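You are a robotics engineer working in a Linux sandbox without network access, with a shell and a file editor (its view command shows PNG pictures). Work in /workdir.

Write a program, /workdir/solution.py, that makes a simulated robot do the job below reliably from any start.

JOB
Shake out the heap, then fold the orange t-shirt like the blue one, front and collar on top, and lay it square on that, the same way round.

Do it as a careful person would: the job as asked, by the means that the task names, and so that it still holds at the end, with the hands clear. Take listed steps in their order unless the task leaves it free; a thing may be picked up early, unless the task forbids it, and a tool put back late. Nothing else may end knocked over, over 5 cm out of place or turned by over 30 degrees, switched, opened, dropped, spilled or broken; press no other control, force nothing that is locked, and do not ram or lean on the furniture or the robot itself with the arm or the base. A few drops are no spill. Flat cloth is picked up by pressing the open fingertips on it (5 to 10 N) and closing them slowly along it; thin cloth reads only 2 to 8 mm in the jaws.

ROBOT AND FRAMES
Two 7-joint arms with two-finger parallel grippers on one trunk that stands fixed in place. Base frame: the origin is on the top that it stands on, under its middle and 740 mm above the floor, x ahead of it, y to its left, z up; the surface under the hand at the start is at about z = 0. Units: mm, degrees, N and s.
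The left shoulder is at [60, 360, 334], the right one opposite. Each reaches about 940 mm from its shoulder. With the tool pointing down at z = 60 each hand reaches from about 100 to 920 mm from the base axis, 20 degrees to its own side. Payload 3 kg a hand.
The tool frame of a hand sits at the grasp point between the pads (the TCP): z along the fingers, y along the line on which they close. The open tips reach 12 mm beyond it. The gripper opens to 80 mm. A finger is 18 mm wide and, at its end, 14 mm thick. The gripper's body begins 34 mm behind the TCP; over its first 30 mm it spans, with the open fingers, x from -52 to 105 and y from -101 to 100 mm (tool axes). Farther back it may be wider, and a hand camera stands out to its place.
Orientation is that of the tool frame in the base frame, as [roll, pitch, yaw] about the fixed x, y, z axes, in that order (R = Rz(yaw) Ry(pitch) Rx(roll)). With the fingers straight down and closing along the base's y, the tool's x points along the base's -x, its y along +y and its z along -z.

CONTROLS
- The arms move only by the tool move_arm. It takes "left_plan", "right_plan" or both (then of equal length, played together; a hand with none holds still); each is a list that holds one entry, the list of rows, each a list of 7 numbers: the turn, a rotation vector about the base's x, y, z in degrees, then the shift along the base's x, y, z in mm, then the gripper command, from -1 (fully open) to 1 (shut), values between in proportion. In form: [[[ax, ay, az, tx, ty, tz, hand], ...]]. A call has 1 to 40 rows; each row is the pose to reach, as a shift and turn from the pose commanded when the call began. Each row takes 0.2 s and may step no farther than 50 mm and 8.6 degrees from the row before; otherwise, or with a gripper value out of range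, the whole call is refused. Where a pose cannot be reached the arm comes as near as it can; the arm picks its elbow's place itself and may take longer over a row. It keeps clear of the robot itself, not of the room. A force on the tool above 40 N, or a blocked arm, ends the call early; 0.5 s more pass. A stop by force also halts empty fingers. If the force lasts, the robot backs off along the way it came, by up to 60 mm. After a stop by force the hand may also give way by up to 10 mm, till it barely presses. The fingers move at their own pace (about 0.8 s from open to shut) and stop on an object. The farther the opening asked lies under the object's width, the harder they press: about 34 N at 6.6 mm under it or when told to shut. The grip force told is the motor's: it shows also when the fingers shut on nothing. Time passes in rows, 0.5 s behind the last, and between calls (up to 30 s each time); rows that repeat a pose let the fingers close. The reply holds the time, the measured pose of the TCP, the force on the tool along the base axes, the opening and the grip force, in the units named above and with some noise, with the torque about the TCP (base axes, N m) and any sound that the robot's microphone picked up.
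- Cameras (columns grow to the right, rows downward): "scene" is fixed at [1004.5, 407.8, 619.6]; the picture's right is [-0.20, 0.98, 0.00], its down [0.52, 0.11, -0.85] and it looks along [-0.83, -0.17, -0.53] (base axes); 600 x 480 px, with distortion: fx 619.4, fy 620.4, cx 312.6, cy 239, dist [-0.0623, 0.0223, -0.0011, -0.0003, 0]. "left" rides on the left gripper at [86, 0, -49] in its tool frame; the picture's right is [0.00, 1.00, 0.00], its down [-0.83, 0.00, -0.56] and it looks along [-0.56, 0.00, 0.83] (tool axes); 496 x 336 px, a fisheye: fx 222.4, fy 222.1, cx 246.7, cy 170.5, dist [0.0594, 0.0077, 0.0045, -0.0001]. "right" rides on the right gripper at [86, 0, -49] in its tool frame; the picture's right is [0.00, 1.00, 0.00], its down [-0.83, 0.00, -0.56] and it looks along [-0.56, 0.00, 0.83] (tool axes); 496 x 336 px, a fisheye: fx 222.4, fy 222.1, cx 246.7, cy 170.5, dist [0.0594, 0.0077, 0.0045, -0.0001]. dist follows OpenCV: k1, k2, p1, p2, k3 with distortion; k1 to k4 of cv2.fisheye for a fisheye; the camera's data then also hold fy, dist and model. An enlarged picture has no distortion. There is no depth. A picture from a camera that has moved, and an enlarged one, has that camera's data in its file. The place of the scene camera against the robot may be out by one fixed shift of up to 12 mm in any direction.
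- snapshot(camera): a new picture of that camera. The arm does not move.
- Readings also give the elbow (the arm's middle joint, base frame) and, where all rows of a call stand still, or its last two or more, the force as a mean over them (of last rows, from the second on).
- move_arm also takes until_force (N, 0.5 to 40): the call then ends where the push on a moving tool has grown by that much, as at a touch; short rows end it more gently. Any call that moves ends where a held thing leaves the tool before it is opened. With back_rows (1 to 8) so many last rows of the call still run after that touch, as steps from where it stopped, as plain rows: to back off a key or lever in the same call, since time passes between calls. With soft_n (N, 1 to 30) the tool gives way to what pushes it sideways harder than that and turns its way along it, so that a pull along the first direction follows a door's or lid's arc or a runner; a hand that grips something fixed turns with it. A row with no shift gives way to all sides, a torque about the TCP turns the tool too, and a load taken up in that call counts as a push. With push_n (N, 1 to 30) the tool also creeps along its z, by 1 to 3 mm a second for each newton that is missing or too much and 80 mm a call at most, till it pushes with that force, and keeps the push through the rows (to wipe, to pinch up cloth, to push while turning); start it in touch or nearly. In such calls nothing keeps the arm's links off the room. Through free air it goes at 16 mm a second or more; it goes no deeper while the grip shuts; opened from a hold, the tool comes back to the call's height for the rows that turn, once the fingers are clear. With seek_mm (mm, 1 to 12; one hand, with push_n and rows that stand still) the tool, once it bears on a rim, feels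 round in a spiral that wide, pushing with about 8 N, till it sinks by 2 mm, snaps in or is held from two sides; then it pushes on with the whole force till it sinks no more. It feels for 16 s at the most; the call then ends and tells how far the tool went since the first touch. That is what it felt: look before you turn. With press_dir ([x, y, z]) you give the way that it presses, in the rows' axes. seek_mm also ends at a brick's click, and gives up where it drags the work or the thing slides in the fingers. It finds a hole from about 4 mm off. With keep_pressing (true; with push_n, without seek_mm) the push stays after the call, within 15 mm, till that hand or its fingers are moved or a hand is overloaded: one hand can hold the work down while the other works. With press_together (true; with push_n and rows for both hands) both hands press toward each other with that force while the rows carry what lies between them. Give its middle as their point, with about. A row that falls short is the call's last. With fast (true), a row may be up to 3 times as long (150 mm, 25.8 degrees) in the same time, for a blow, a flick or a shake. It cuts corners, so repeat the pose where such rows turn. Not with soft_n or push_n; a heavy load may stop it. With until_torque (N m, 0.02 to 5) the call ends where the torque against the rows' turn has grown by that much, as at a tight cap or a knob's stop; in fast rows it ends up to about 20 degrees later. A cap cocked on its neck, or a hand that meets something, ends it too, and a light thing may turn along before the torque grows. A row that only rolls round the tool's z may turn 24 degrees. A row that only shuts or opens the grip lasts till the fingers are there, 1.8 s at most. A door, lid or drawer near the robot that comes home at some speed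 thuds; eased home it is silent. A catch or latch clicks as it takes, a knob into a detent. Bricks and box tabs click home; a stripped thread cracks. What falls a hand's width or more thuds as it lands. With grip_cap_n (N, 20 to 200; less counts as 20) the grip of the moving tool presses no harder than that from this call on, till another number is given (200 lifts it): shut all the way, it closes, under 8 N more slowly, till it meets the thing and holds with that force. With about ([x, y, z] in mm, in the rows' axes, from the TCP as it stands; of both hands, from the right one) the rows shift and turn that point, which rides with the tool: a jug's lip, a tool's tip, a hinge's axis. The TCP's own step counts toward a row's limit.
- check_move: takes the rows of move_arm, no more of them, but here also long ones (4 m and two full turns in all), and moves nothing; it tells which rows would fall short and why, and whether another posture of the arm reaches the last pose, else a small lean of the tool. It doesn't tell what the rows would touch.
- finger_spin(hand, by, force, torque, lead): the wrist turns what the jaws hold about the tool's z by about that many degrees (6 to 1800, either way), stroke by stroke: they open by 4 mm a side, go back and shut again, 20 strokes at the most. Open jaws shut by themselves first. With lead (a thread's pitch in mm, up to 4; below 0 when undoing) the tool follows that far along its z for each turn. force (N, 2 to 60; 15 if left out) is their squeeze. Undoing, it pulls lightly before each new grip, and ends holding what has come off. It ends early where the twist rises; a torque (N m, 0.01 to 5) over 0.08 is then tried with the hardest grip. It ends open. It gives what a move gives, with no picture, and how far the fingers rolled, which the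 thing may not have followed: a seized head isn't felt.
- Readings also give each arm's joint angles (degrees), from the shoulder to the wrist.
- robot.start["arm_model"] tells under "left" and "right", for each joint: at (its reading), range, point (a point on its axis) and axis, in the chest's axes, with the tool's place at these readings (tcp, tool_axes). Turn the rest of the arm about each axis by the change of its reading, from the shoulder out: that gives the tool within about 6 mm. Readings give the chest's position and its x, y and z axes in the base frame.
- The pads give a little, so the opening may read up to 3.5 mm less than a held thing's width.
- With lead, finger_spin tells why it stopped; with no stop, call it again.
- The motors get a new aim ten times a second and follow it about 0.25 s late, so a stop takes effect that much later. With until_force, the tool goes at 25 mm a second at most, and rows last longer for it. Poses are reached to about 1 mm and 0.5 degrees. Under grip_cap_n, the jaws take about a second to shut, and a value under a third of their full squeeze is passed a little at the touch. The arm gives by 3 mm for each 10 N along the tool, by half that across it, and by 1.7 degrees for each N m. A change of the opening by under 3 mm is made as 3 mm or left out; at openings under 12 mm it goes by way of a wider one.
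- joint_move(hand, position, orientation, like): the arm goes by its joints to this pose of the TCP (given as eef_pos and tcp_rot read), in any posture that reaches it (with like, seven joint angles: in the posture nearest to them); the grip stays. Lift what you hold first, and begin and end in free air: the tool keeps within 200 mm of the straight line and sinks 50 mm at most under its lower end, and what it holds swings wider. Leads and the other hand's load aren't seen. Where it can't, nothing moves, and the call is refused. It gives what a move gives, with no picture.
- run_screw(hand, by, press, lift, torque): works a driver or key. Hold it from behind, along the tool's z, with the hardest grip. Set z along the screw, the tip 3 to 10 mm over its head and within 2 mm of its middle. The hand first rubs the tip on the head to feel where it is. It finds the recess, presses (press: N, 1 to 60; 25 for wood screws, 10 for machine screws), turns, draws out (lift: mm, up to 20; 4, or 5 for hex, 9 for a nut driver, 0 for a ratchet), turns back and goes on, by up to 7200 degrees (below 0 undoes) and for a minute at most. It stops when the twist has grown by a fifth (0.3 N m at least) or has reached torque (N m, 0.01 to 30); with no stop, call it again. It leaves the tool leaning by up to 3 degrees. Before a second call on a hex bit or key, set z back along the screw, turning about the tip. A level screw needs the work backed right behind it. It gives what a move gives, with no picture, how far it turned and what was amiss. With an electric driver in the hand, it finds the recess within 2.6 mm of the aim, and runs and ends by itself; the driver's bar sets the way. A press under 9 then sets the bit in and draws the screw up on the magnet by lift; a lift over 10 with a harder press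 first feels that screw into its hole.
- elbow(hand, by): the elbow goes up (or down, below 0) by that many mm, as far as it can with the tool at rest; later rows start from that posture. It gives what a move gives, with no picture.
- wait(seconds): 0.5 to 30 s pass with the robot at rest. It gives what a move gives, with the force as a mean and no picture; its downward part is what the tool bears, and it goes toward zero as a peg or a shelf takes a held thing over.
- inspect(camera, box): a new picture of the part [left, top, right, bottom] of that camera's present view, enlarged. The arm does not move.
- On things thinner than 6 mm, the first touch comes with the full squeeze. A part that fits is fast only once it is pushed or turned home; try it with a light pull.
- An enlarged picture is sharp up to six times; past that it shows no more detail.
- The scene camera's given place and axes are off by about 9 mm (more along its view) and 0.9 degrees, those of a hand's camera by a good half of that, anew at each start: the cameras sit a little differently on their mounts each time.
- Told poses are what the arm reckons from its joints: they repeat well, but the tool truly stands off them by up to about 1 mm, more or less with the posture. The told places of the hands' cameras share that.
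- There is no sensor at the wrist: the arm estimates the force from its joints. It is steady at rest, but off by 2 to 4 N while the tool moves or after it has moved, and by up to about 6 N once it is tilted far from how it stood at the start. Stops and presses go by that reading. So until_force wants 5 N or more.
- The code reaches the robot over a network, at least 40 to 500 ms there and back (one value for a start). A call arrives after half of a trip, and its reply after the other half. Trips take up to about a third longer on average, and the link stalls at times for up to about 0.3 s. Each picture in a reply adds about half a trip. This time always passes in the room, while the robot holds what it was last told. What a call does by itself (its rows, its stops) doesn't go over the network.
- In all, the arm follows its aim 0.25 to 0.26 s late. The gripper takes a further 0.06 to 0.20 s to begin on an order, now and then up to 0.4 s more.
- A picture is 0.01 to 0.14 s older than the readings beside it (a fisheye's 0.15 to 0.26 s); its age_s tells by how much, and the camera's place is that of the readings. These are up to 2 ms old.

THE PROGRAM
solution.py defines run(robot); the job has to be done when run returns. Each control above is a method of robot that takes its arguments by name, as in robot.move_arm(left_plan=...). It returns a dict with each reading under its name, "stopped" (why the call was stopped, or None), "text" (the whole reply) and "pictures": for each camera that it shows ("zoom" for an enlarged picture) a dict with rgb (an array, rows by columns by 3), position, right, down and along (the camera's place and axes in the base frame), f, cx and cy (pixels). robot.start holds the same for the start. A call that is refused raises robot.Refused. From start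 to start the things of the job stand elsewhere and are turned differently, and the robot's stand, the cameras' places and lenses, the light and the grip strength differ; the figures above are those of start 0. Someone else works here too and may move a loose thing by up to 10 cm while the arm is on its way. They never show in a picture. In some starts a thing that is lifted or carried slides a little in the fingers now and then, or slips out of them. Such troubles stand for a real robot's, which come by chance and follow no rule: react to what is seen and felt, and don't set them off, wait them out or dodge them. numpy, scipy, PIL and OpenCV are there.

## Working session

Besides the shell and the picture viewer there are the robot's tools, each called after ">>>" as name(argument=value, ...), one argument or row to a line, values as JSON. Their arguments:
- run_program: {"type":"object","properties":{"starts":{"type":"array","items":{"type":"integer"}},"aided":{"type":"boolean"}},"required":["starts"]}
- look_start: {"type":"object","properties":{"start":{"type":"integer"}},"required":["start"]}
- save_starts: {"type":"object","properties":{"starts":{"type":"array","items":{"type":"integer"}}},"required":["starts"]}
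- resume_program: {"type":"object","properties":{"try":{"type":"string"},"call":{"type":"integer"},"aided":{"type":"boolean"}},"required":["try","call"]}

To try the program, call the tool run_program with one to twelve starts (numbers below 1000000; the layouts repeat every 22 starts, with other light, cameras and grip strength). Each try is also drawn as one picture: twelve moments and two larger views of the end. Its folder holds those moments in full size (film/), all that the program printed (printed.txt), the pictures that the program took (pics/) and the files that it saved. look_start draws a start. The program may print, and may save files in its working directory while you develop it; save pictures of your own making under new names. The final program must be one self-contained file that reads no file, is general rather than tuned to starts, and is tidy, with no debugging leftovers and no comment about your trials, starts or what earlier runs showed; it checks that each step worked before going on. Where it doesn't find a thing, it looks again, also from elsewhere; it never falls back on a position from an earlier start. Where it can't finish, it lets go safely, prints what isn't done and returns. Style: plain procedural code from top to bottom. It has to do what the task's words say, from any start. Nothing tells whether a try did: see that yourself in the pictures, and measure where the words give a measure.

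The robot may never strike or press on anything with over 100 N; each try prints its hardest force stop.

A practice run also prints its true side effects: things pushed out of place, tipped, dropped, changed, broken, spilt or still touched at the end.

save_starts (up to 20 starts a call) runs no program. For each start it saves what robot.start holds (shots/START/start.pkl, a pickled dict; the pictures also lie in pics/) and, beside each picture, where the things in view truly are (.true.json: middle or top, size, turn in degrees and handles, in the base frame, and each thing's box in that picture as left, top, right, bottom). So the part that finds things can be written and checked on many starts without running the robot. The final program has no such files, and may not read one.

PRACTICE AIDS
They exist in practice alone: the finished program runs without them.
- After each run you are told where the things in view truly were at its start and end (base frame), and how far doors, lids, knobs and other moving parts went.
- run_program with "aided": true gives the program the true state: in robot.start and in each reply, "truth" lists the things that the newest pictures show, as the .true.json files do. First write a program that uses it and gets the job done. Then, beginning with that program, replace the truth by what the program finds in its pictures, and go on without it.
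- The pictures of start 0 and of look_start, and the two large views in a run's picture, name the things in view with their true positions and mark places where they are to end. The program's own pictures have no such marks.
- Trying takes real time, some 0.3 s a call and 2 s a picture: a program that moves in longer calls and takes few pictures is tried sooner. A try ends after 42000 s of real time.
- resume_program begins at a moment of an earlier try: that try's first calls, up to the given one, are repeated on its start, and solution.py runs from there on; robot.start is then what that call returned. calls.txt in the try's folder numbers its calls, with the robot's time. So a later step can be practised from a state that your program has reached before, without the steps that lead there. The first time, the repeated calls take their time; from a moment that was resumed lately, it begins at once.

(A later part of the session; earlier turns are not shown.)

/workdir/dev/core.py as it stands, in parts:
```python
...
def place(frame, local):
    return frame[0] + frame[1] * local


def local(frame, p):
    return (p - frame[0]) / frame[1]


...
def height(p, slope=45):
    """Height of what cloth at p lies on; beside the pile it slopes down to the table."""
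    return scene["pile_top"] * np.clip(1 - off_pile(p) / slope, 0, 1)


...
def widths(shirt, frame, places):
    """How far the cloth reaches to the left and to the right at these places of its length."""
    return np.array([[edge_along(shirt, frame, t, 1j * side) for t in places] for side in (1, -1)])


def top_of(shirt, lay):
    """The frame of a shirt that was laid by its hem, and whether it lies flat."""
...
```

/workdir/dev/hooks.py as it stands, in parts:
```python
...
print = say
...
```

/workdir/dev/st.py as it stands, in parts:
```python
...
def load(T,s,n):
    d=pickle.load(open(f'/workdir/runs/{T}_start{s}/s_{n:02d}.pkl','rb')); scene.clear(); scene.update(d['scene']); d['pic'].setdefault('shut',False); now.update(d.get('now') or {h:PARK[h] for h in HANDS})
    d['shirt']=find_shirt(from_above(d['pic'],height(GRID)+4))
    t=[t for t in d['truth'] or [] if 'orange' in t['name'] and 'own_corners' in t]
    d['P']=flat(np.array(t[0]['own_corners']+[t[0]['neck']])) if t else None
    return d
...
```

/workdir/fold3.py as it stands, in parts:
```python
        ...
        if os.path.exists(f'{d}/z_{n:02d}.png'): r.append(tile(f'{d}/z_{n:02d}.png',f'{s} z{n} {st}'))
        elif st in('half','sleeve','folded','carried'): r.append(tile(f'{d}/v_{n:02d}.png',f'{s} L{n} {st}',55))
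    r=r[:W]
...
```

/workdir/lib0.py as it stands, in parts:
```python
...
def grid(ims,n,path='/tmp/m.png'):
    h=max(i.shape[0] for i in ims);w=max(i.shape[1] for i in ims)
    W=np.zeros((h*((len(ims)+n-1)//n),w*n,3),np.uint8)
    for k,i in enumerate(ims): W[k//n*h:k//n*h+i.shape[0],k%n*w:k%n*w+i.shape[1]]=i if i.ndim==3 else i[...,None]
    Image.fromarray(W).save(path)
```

View /tmp/m.png

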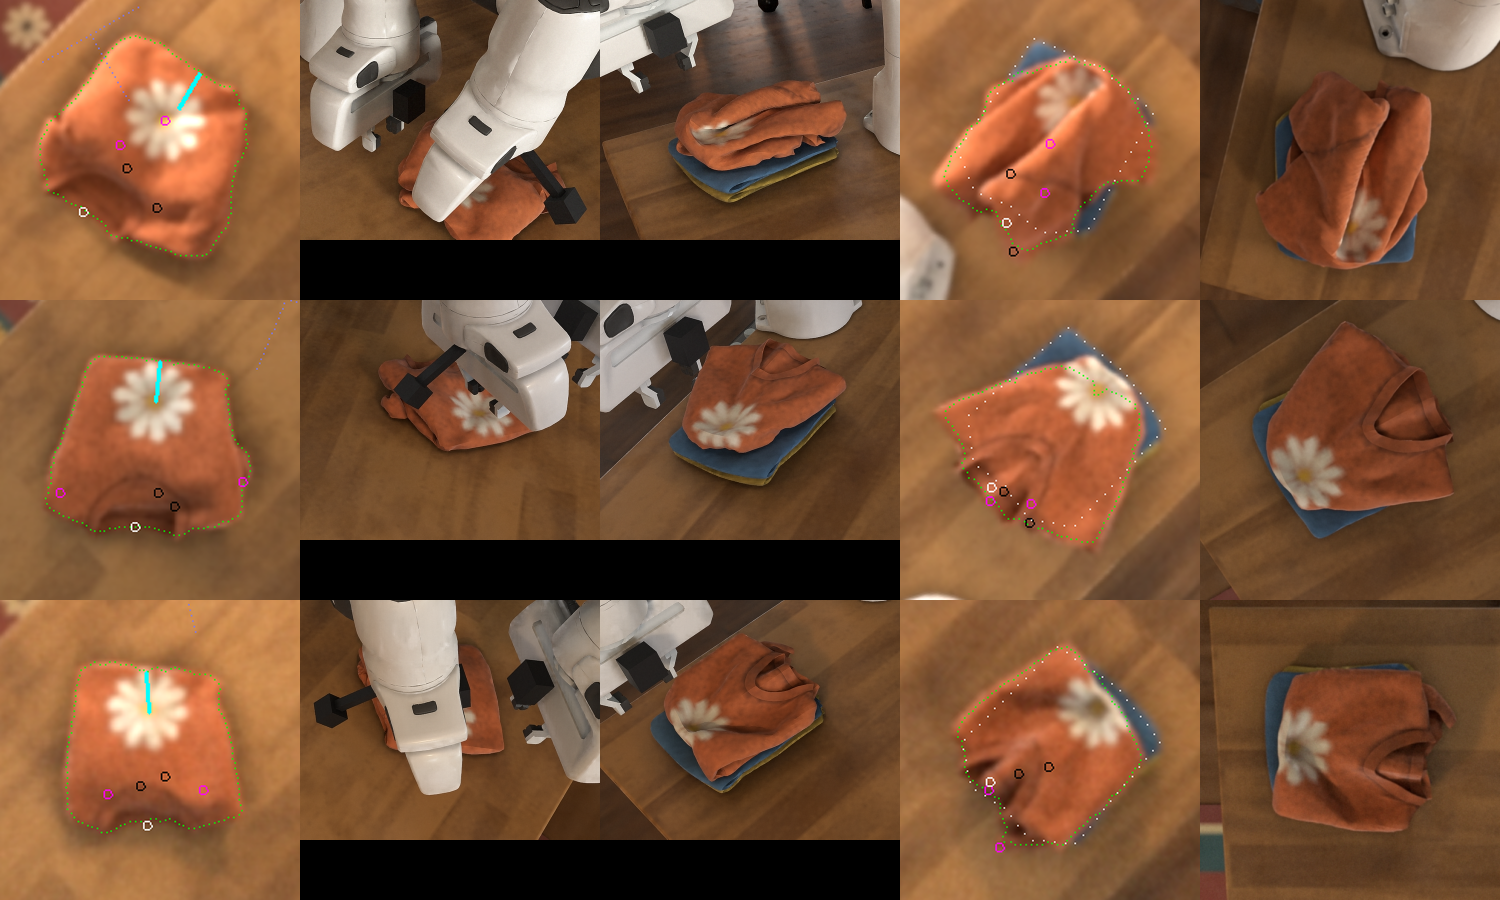

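```bash
cd /workdir && cat > dev/t17.py <<'EOF'
# sleeve folds: travel against resulting widths
exec(open('/workdir/dev/st.py').read())
for T in sys.argv[1].split(','):
  for f in sorted(glob.glob(f'/workdir/runs/{T}_start*/log.txt')):
    s=f.split('start')[-1].split('/')[0]; txt=open(f).read()
    parts=re.split(r'^L(\d+) .*step=(\w+).*$',txt,flags=re.M)[1:]
    L=[(int(parts[i]),parts[i+1],parts[i+2]) for i in range(0,len(parts),3)]
    for (n,st,body),(n2,st2,_) in zip(L,L[1:]):
        if st!='hem' or st2!='sleeve': continue
        a=load(T,s,n); fr=top_of(a['shirt'],a['last'])[0]; H=height(place(fr,-100))
        b=load(T,s,n2)
        P=[local(fr,complex(int(m[0]),int(m[1]))) for m in re.findall(r'pinch .*?[lr]\[(-?\d+), (-?\d+)',body)]
        R=[local(fr,complex(int(m[0]),int(m[1]))) for m in re.findall(r'release .*?[lr]\[(-?\d+), (-?\d+)',body)]
        O=re.findall(r'pinch .*?op ([\d.]+)',body)
        for p,r,o in zip(P,R,O):
            side=1 if p.imag>0 else -1
            k=2+int(np.argmax(side*local(fr,a['P'][2:4]).imag)); c=lambda z: f'({z.real:4.0f},{side*z.imag:4.0f})'
            w=widths(b['shirt'],fr,(-35,-50,-70,-100,-130,-160,-190))[int(side<0)].astype(int)
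            print(T,s,f'{n:2d} H{H:2.0f} {"LR"[side<0]} tip',c(local(fr,a['P'][k])),'pinch',c(p),o,'to',c(r),'tip',c(local(fr,b['P'][k])),'w',*[f'{x:3d}' for x in w])
EOF
python3 dev/t17.py 052,059
python3 - <<'EOF'
exec(open('/workdir/dev/st.py').read())
SC=pickle.load(open('/workdir/dev/scenes_all.pkl','rb'))
for L in sorted(SC): print(L,np.round(SC[L]['pile'][0]),np.round(np.angle(SC[L]['table'][0][0],deg=True)),SC[L]['table'][1].round())
EOF
```

```text
052 1144  6 H42 L tip (-100, 169) pinch (-105, 140) 2.9 to ( -95,  -9) tip (-110,  48) w  59  61  66  70  57  58  70
052 1144  6 H42 R tip (-108, 158) pinch (-105, 132) 3.9 to ( -96,  -1) tip (-106,  -4) w  54  52  53  53  67  70  76
052 1145  6 H 0 L tip ( -60, 189) pinch (-105, 157) 3.1 to ( -93,  -3) tip ( -72, -25) w  73  71  76  76  73  70  72
052 1145  6 H 0 R tip ( -65, 174) pinch (-105, 154) 2.4 to ( -94,   1) tip ( -91,  19) w  82  89  87  89  85  87  90
052 1146  6 H 0 L tip ( -75, 206) pinch (-105, 181) 2.9 to ( -90, -27) tip ( -72, -37) w  77  77  77  79  79  79  78
052 1146  6 H 0 R tip ( -65, 158) pinch (-105, 145) 4.0 to ( -95,   9) tip ( -54,  -0) w  78  81  81  78  74  73  73
052 1147 10 H42 L tip (-106, 163) pinch (-105, 132) 2.6 to ( -96,  -1) tip (-115,   1) w  95  96  94  94  92  98 101
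052 1147 10 H42 R tip (-100, 156) pinch (-105, 142) 4.2 to ( -95, -11) tip (-100,   5) w  66  68  62  59  49  61  72
052 1148  6 H 0 L tip ( -86, 216) pinch (-105, 188) 2.6 to ( -89, -34) tip ( -92, -16) w  77  79  81  82  79  78  74
052 1148  6 H 0 R tip ( -84, 214) pinch (-105, 187) 3.5 to ( -90, -33) tip ( -76, -27) w  76  74  75  76  75  74  75
052 1149  6 H41 L tip ( -58, 148) pinch (-105, 131) 3.8 to ( -96,   0) tip ( -53,  22) w  86 100  93  81  81  81  76
052 1149  6 H41 R tip ( -90, 161) pinch (-105, 139) 3.8 to ( -94,  -8) tip ( -89,   3) w  58  54  48  48  63  65  60
052 1149 14 H41 L tip (-120, 164) pinch (-105, 140) 2.9 to ( -94,  -9) tip (-113,  28) w  71  71  68  59  64  62  68
052 1149 14 H41 R tip ( -98, 150) pinch (-105, 139) 3.8 to ( -95,  -8) tip ( -95, -14) w  69  64  59  56  63  65  62
052 1151  7 H42 L tip ( -57, 198) pinch (-105, 157) 2.3 to ( -93, -26) tip ( -48,   6) w  82  80  80  78  64  59  62
052 1151  7 H42 R tip ( -84, 187) pinch (-105, 158) 2.3 to ( -92, -27) tip ( -86, -26) w  79  78  78  78  77  69  69
052 1152  6 H 0 L tip ( -66, 134) pinch (-105, 143) 3.8 to ( -96,  11) tip ( -59,  -7) w  93  92  91  90  88  87  83
052 1152  6 H 0 R tip ( -67, 167) pinch (-105, 155) 3.0 to ( -94,  -1) tip ( -68,  -5) w  78  74  80  81  78  79  76
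052 1153  6 H42 L tip ( -72, 161) pinch (-105, 114) 4.4 to ( -98,  17) tip (-110,  86) w 103 104  94  92  62  88 113
052 1153  6 H42 R tip ( -60, 210) pinch (-105, 171) 2.7 to ( -90, -40) tip ( -61, -12) w  78  78  74  65  69  71  73
052 1156  6 H41 L tip (-100, 172) pinch (-105, 148) 3.1 to ( -93, -17) tip (-103, -27) w  74  78  82  92  87  85  90
052 1156  6 H41 R tip (-115, 127) pinch (-105, 115) 3.8 to ( -98,  17) tip (-115,  18) w  65  61  64  62  62  62  62
052 1158  6 H41 L tip ( -85, 197) pinch (-105, 169) 1.9 to ( -90, -37) tip ( -87, -28) w  76  72  79  75  64  68  72
052 1158  6 H41 R tip ( -41, 142) pinch (-105, 122) 4.4 to ( -97,   9) tip ( -40,  19) w  78  86  80  66  70  73 100
052 1161  6 H 0 L tip ( -81, 205) pinch (-105, 177) 1.9 to ( -91, -23) tip ( -81, -14) w  78  77  78  79  77  75  72
052 1161  6 H 0 R tip ( -86, 134) pinch (-105, 128) 3.4 to ( -98,  26) tip ( -90,  43) w  79  83  84  84  80  79  79
059 1166  6 H41 L tip ( -87, 165) pinch ( -90, 146) 3.4 to ( -84,   2) tip ( -91,  18) w  93  91  91  94  88 103 100
059 1166  6 H41 R tip ( -80, 186) pinch (-100, 159) 2.9 to ( -93, -21) tip ( -75, -20) w  77  72  69  69  68  65  82
059 1167  6 H 0 L tip ( -72, 180) pinch ( -79, 160) 2.6 to ( -74,  -2) tip ( -83,  -9) w  90  90  87  84  84  87  95
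059 1167  6 H 0 R tip ( -33, 142) pinch ( -60, 140) 3.2 to ( -56,  18) tip ( -34,   3) w  92  95  90  93  93  93  90
059 1168  6 H 0 L tip ( -96, 219) pinch (-110, 187) 2.9 to (-101, -29) tip ( -90, -34) w  89  88  84  84  81  80  78
059 1168  6 H 0 R tip ( -66, 162) pinch (-110, 147) 4.0 to (-105,  11) tip ( -71, -19) w  72  73  77  80  82  82  85
059 1169  6 H42 L tip ( -64, 196) pinch ( -70, 169) 1.6 to ( -62, -34) tip ( -62, -32) w  74  74  71  76  69  61  79
059 1169  6 H42 R tip (-121, 162) pinch (-120, 133) 2.1 to (-116,  25) tip (-134,  40) w 102 107 107 110 105 107 115
059 1170  6 H 0 L tip ( -67, 136) pinch ( -80, 147) 4.2 to ( -74,  11) tip ( -65,  -7) w  96  98  96  92  93  92  91
059 1170  6 H 0 R tip ( -89, 210) pinch (-100, 181) 2.2 to ( -92, -23) tip ( -82, -19) w  84  87  89  85  84  83  84
059 1171  6 H41 L tip ( -69, 168) pinch ( -70, 146) 4.0 to ( -65,   2) tip ( -60,  -7) w 103 102  93  79  77  77  88
059 1171  6 H41 R tip ( -92, 185) pinch (-100, 156) 2.2 to ( -94, -16) tip ( -96,  -1) w  91  95  96  90  87  89  91
059 1173  5 H41 L tip ( -94, 172) pinch (-100, 146) 3.8 to ( -94,   3) tip (-106, -16) w  87  87  90  88 105 111 100
059 1173  5 H41 R tip (-116, 133) pinch (-130, 136) 3.8 to (-125,  20) tip (-111,  49) w  92  95  92  81  75  83  92
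059 1174  6 H 0 L tip ( -75, 214) pinch ( -90, 185) 2.7 to ( -82, -27) tip ( -75, -57) w  74  75  77  77  75  75  73
059 1174  6 H 0 R tip ( -80, 155) pinch ( -90, 149) 3.0 to ( -84,   9) tip ( -80, -10) w  84  89  89  86  89  88  88
059 1175  6 H26 L tip ( -65, 133) pinch ( -80, 123) 3.8 to ( -77,  35) tip ( -73,  10) w  76  83  89  93  93  97 115
059 1175  6 H26 R tip ( -68, 187) pinch (-110, 148) 3.5 to (-104,  -5) tip ( -68,  11) w 102 117 110  94  89  88  86
059 1178  6 H40 L tip (-108, 155) pinch (-130, 129) 3.9 to (-127,  30) tip (-136, 147) w  92 109 124 158 176 137 139
059 1178  6 H40 R tip ( -74, 179) pinch ( -79, 159) 4.7 to ( -73, -20) tip ( -76, -36) w  77  76  76  71  73  75  95
059 1180  6 H42 L tip ( -65, 169) pinch ( -80, 148) 2.4 to ( -74,  -1) tip ( -84,  52) w  75 111 120 124 120 129 131
059 1180  6 H42 R tip ( -76, 183) pinch (-100, 163) 4.1 to ( -93, -28) tip ( -71, -32) w  80  80  80  73  69  65  75
059 1180 20 H42 L tip ( -64, 149) pinch (-120, 139) 3.4 to (-115,  15) tip ( -96,  29) w  98  98  99  93  85  82  96
059 1180 20 H42 R tip ( -90, 185) pinch (-120, 159) 3.1 to (-113, -21) tip ( -85, -25) w  78  78  68  62  62  57  70
059 1183  6 H 0 L tip ( -95, 210) pinch (-100, 187) 3.1 to ( -92, -29) tip ( -93, -32) w  76  78  77  80  80  77  77
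059 1183  6 H 0 R tip ( -81, 158) pinch ( -90, 155) 4.2 to ( -84,   3) tip ( -81, -10) w  82  84  89  89  89  86  88
0 (534-1j) 45.0 [646. 257. 257. 525.]
1 (186-559j) 45.0 [371. 257. 405. 700.]
2 (313-495j) 44.0 [521. 260. 255. 798.]
3 (393+16j) 45.0 [449. 257. 257. 431.]
4 (626+109j) 45.0 [698. 257. 257. 530.]
5 (513-10j) 45.0 [548. 257. 257. 530.]
6 (512-5j) 45.0 [598. 257. 257. 530.]
7 (431+0j) 45.0 [550. 257. 257. 481.]
8 (543+169j) 45.0 [648. 257. 257. 427.]
9 (420+41j) 45.0 [548. 257. 257. 429.]
10 (581+296j) 0.0 [728. 545.  70. 710.]
11 (602+98j) 45.0 [645. 257. 257. 528.]
12 (415+56j) 45.0 [546. 257. 257. 428.]
14 (488-22j) 45.0 [550. 257. 257. 527.]
15 (463+74j) 46.0 [598. 255. 260. 431.]
17 (365-537j) 44.0 [517. 260. 255. 794.]
19 (525-6j) 46.0 [544. 255. 260. 532.]
```

```bash
cd /workdir && tail -12 runs/059_start1174/log.txt | cut -c1-260; tail -8 runs/059_start1174/calls.txt | cut -c1-200; grep -B3 -A3 "L8 " runs/059_start1174/log.txt | cut -c1-200;  grep -A4 "L7 " runs/059_start1169/log.txt | cut -c1-200; python3 - <<'EOF'
from lib0 import *
ims=[]
for s,ns in ((1169,(6,7,8)),(1174,(6,7,8)),(1180,(6,7)),(1171,(10,13))):
    for n in ns: ims.append(cv2.putText(np.array(Image.open(f'runs/059_start{s}/v_{n:02d}.png').convert('RGB'))[50:-50,50:-50].copy(),f'{s} L{n}',(3,14),0,.5,(255,255,0),1))
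grid(ims,5)
EOF
```

```text
   laid tips (395,0)@0 150 span 355 off pile 129 t=398 c=191 l[245, 128, 155, -90, 6, -2] op 1.9 r[245, -128, 155, 90, 6, 2] op 6.5
L18 t=398 c=194 real=3234 step=held area 20 print 0 [[[-151, 115, 147], [-87, -34, 5], [-152, -128, 145], [3, 37, 2], [-114, -162, 20], [-117, -31, 46]]]
   fit 70 0.62 (351,-86)@-22
   pinch t=411 c=200 l[378, 35, 14, -120, 0, 0] op 3.8 [z15.7 F0 [z14.9 F1
   laid tips (395,0)@0 150 span 333 off pile 129 t=419 c=203 l[245, 128, 155, -90, 6, -2] op 3.8 r[245, -128, 155, 90, 6, 2] op 6.5
L19 t=419 c=206 real=3419 step=held area 24 print 0 [[[2, 92, 2], [-107, -145, 2], [-152, -127, 145], [-150, 140, 144], [-136, -30, 21], [-131, -17, 60]]]
   fit 70 0.51 (360,-65)@-36
   pinch t=433 c=212 l[384, 72, 15, -105, 0, 0] op 3.8 [z16.3 F3 [z15.9 F3
step broken off: stopped in row 9 (right hand): the arm was blocked; the commanded pose is now the measured one
   recover t=435 c=213 l[392, 146, 420, -95, 0, 0] op 3.8 r[333, -163, 420, 90, 17, 3] op 6.5 ['[z16.3 F3', '[z15.9 F3']
time limit
end t=439 c=216 real=3561
209 426.1 s joint_move
210 427.3 s move_arm
211 429.9 s move_arm
212 432.6 s move_arm
213 435.0 s move_arm
214 436.2 s wait
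215 437.8 s move_arm
216 439.1 s move_arm
   wrist off right [102.0, -68.0, 17.0, 180.0, 12.0, 0.0, 0.0] [52.7, 17.5, 32.4, 164.5, 53.6, 3.3, -149.9]
   pinch t=219 c=102 r[102, -68, 17, 180, 12, 0] op 3.8 [z17.9 F4 [z18.3 F3
   release t=222 c=103 r[113, -27, 30, 180, 27, 12] op 3.5
L8 t=231 c=108 real=1748 step=corner mid (273,-0) area 59 print 0 whole True held []
   widths [[82, 80, 80, 77, 78, 75, 78, 76, 76, 73, 66], [86, 86, 86, 89, 88, 88, 86, 78, 70, 70, 63]] [[[-375, -18, 6], [-368, 26, 25], [-79, -55, 12], [-88, 13, 18], [-2, -4, 2], [-183, -7, 9]]]
step broken off: the hem is out of reach
   recover t=231 c=108 l[307, -44, 462, -45, 16, -15] op 29.7 r[460, -570, 340, 50, 0, 0] op 29.7 ['[z17.9 F4', '[z18.3 F3']
L7 t=207 c=93 real=1746 step=sleeve mid (243,-17) area 63 print 0 whole True held []
   widths [[71, 69, 71, 61, 74, 86, 96, 131, 104, 0, 0], [105, 110, 107, 105, 112, 120, 127, 132, 135, 0, 0]] [[[-313, -131, 23], [-258, 103, 30], [-62, -32, 51], [-134, -40, 57], [-10, -8, 45], [-166
   pinch t=222 c=98 r[236, -80, 15, 0, 0, 0] op 3.7 [z16.5 F2 [z16.8 F3
   release t=224 c=99 r[237, -43, 30, 0, 0, 0] op 3.6
L8 t=229 c=103 real=1851 step=sleeve mid (246,-7) area 57 print 0 whole True held []
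```

View /tmp/m.png

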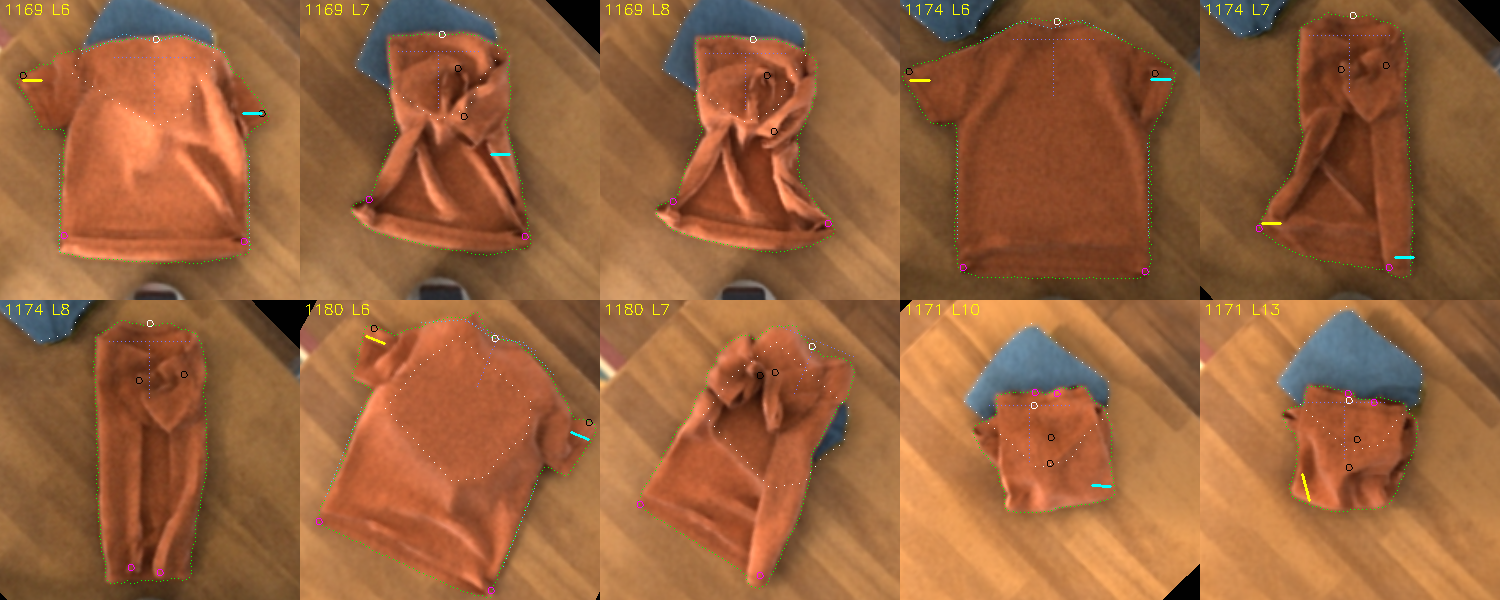

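```bash
cd /workdir && ls runs/059_start1175 runs/059_start1175/film; tail -22 runs/059_start1175/log.txt | cut -c1-220; tail -22 runs/059_start1175/calls.txt; grep -rl "side effects" runs --include=*.txt | head
```

```text
runs/059_start1175:
calls.txt
film
film.png
log.txt
m_03.pkl
m_04.pkl
pics
printed.txt
s_01.pkl
s_02.pkl
s_05.pkl
s_06.pkl
s_07.pkl
s_08.pkl
s_09.pkl
s_10.pkl
s_11.pkl
solution.py
v_01.png
v_02.png
v_03.png
v_04.png
v_05.png
v_06.png
v_07.png
v_08.png
v_09.png
v_10.png
v_11.png
x_01hang.png
x_02done.png
z_11.png

runs/059_start1175/film:
00_0s.png
01_19s.png
02_52s.png
03_73s.png
04_91s.png
05_111s.png
06_141s.png
07_172s.png
08_204s.png
09_244s.png
10_309s.png
11_358s.png
   pinch t=255 c=109 r[212, 113, 16, 33, 3, 2] op 4.5 [z17.2 F2 [z16.7 F4
   release t=257 c=110 r[210, 48, 30, 33, 4, 1] op 4.5
   pinch t=267 c=115 r[298, -65, 14, 33, 0, 0] op 3.2 [z15.7 F3 [z15.2 F4
   release t=269 c=116 r[241, 1, 30, 33, 0, 0] op 3.2
   pile (420,31)@-151 [([420.0, 29.0, 30.0], 118.0)]
L9 t=279 c=121 real=2321 step=corner mid (362,105) area 57 print 0 whole True held []
   widths [[84, 85, 87, 85, 81, 75, 72, 69, 63, 55, 51], [99, 94, 93, 91, 90, 85, 84, 82, 75, 74, 57]] [[[-350, -30, 22], [-343, 44, 19], [-79, 5, 18], [-79, 2, 13], [-11, -36, 2], [-177, -8, 24]]]
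   pinch t=299 c=128 l[200, 70, 16, -57, 0, 0] op 1.9 r[267, -34, 14, 123, 0, 0] op 1.9 [z17.3 F5 [z17.1 F5 [z15.5 F3 [z15.0 F3
   release t=304 c=129 l[455, 244, 38, -57, -4, 6] op 1.9 r[523, 138, 38, 123, 5, -8] op 1.6
L10 t=312 c=134 real=2597 step=half mid (429,154) area 30 print 0 whole True held []
   widths [[87, 92, 93, 95, 0, 0, 0, 0, 0, 0, 0], [98, 90, 86, 86, 0, 0, 0, 0, 0, 0, 0]] [[[-46, -5, 11], [3, 35, 14], [-71, 9, 17], [-68, 1, 4], [0, -32, 2], [-88, -3, 31]]]
   pinch t=334 c=141 l[354, 182, 17, -50, 0, 0] op 3.2 r[434, 86, 63, 130, 6, -8] op 7.4 [z18.5 F10 [z19.2 F4 [z64.0 F3 STOP [z63.5 F7
   hang [[[-5, 9, 114], [-17, -46, 94], [3, -24, 121], [18, -12, 103], [14, 2, 42], [3, 0, 163]]]
   pile (361,-37)@-139 [([364.0, -40.0, 30.0], 132.0), ([419.0, 35.0, 10.0], 115.0)]
   wrist off left [350.0, 37.0, 69.0, -49.0, -9.0, 11.0, 0.0] [37.7, 16.0, 0.2, 152.2, -51.6, -3.1, 40.8]
   release t=345 c=147 l[350, 37, 69, -49, -9, 11] op 3.2 r[433, -58, 69, 131, 10, -11] op 7.0
   blue at (364,-39) [133.0]
L11 t=355 c=153 real=2970 step=folded mid (344,-56) area 32 print 4025 whole True held []
   folded NO size (181,202) fill 0.89 jut [7, 4, 2, 7] at (25,-1)@7 36
   true [[[69, 30, 55], [96, -32, 44], [71, -26, 71], [86, 3, 53], [122, 16, 2], [25, 5, 52]]] [([[-74, 78, 51], [-50, -85, 44], [115, -86, 28], [97, 113, 20]], 87.0, 0.31)] [([364.0, -39.0, 30.0], 133.0)] (361,-37)@-139
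time limit
end t=355 c=154 real=2971
133 313.5 s wait
134 313.9 s snapshot
135 317.5 s joint_move
136 321.0 s joint_move
137 323.1 s move_arm
138 326.5 s move_arm
139 328.8 s move_arm
140 331.8 s move_arm
141 334.1 s move_arm
142 338.1 s move_arm
143 338.5 s inspect
144 340.1 s wait
145 340.5 s snapshot
146 341.0 s snapshot
147 345.3 s move_arm
148 348.9 s move_arm
149 349.2 s inspect
150 352.8 s joint_move
151 354.8 s joint_move
152 356.2 s wait
153 356.6 s snapshot
154 357.4 s inspect
```

```bash
cd /workdir && python3 - <<'EOF'
from lib0 import *
import glob
d='runs/059_start1175'
fs=sorted(glob.glob(d+'/film/*'))[-4:]+sorted(glob.glob(d+'/x_*'))
ims=[]
for f in fs:
    i=np.array(Image.open(f).convert('RGB')); k=480/i.shape[1]; i=cv2.resize(i,None,fx=k,fy=k,interpolation=cv2.INTER_AREA)[:400]; ims.append(cv2.putText(i.copy(),f.split('/')[-1],(3,14),0,.5,(255,255,0),1))
grid(ims,3)
EOF
```

```text
(no output)
```

View /tmp/m.png

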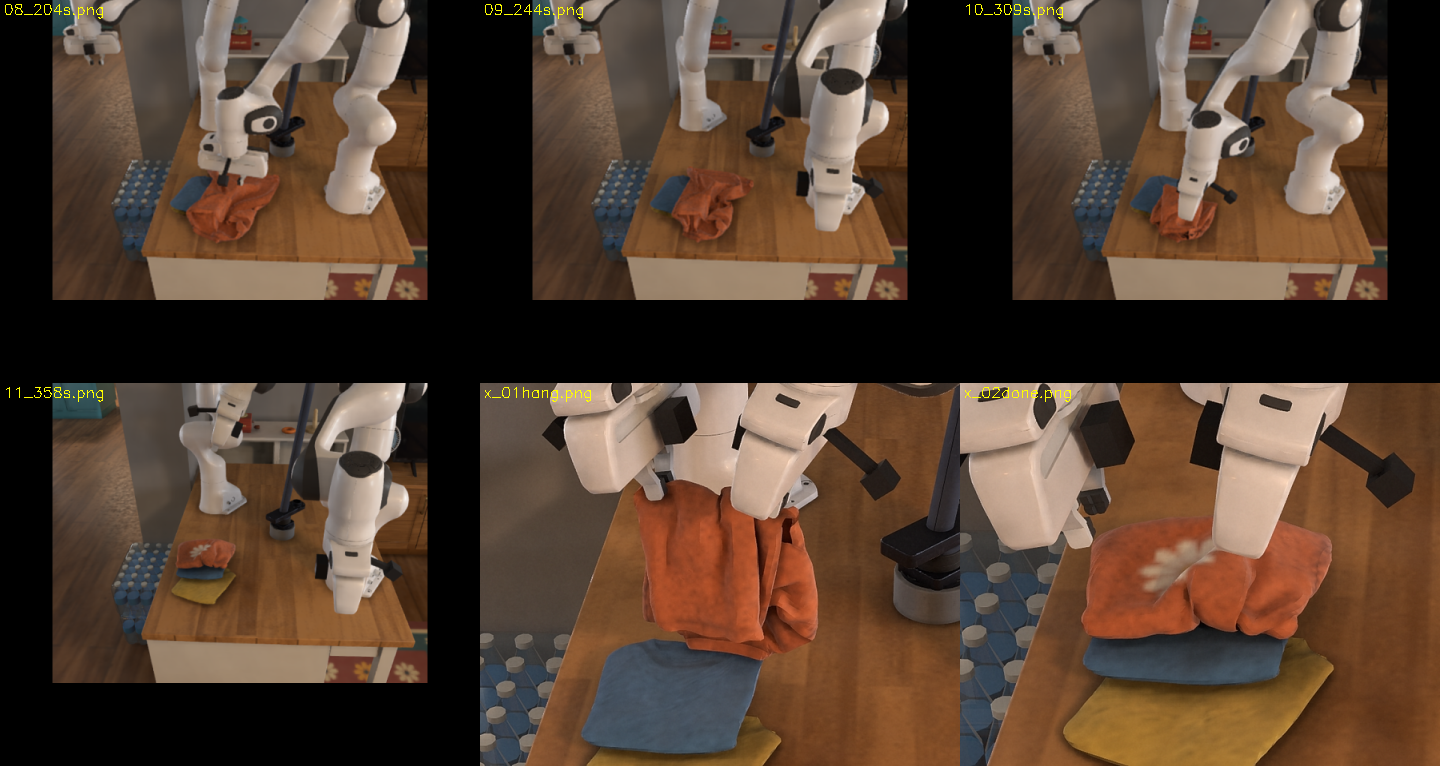

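```bash
cd /workdir && grep -E "elbow off|wrist off|TEXT" runs/059_start1174/log.txt | cut -c1-200 | tail -8; python3 - <<'EOF'
from lib0 import *
import glob
d='runs/059_start1174'
fs=sorted(glob.glob(d+'/film/*'))[-2:]
ims=[]
for f in fs:
    i=np.array(Image.open(f).convert('RGB')); k=600/i.shape[1]; i=cv2.resize(i,None,fx=k,fy=k,interpolation=cv2.INTER_AREA); ims.append(cv2.putText(i.copy(),f.split('/')[-1],(3,14),0,.5,(255,255,0),1))
grid(ims,2)
import pickle
t=pickle.load(open('runs/059_start1166/s_11.pkl','rb'))['truth']
for x in t: print(x)
EOF
```

```text
   wrist off left [153.0, 117.0, 17.0, -180.0, 12.0, 0.0, 28.0] [80.8, 13.8, -2.5, 165.3, 76.7, 12.7, -178.0]
   wrist off right [102.0, -82.0, 17.0, 180.0, 11.0, 0.0, 28.0] [91.4, 15.0, -0.9, 162.6, 79.4, 11.8, -169.0]
   wrist off right [102.0, -68.0, 17.0, 180.0, 12.0, 0.0, 0.0] [52.7, 17.5, 32.4, 164.5, 53.6, 3.3, -149.9]
{'name': 'orange t-shirt', 'centre': [491.0, -44.0, 48.0], 'corners': [[512.0, 78.0, 56.0], [361.0, -16.0, 29.0], [500.0, -178.0, 21.0], [601.0, -31.0, 52.0]], 'top_z': 73.0, 'own_corners': [[513.0, -148.0, 3.0], [414.0, -15.0, 11.0], [429.0, -41.0, 49.0], [475.0, -114.0, 12.0]], 'lies_open': 0.32, 'neck': [426.0, -96.0, 2.0]}
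{'name': 'folded blue t-shirt', 'centre': [537.0, -4.0, 30.0], 'size': [180.0, 199.0, 20.0], 'yaw': 136.0, 'tilt': 0, 'foot_top_z': [20.0, 41.0]}
```

View /tmp/m.png

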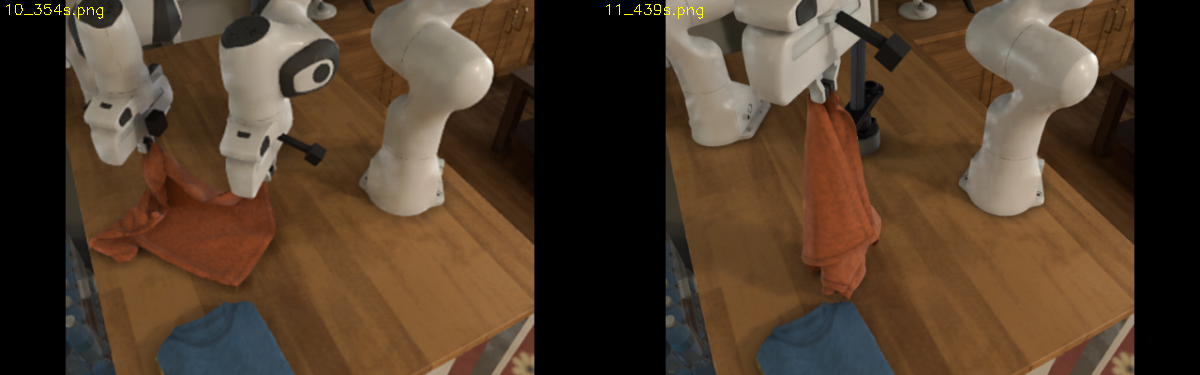

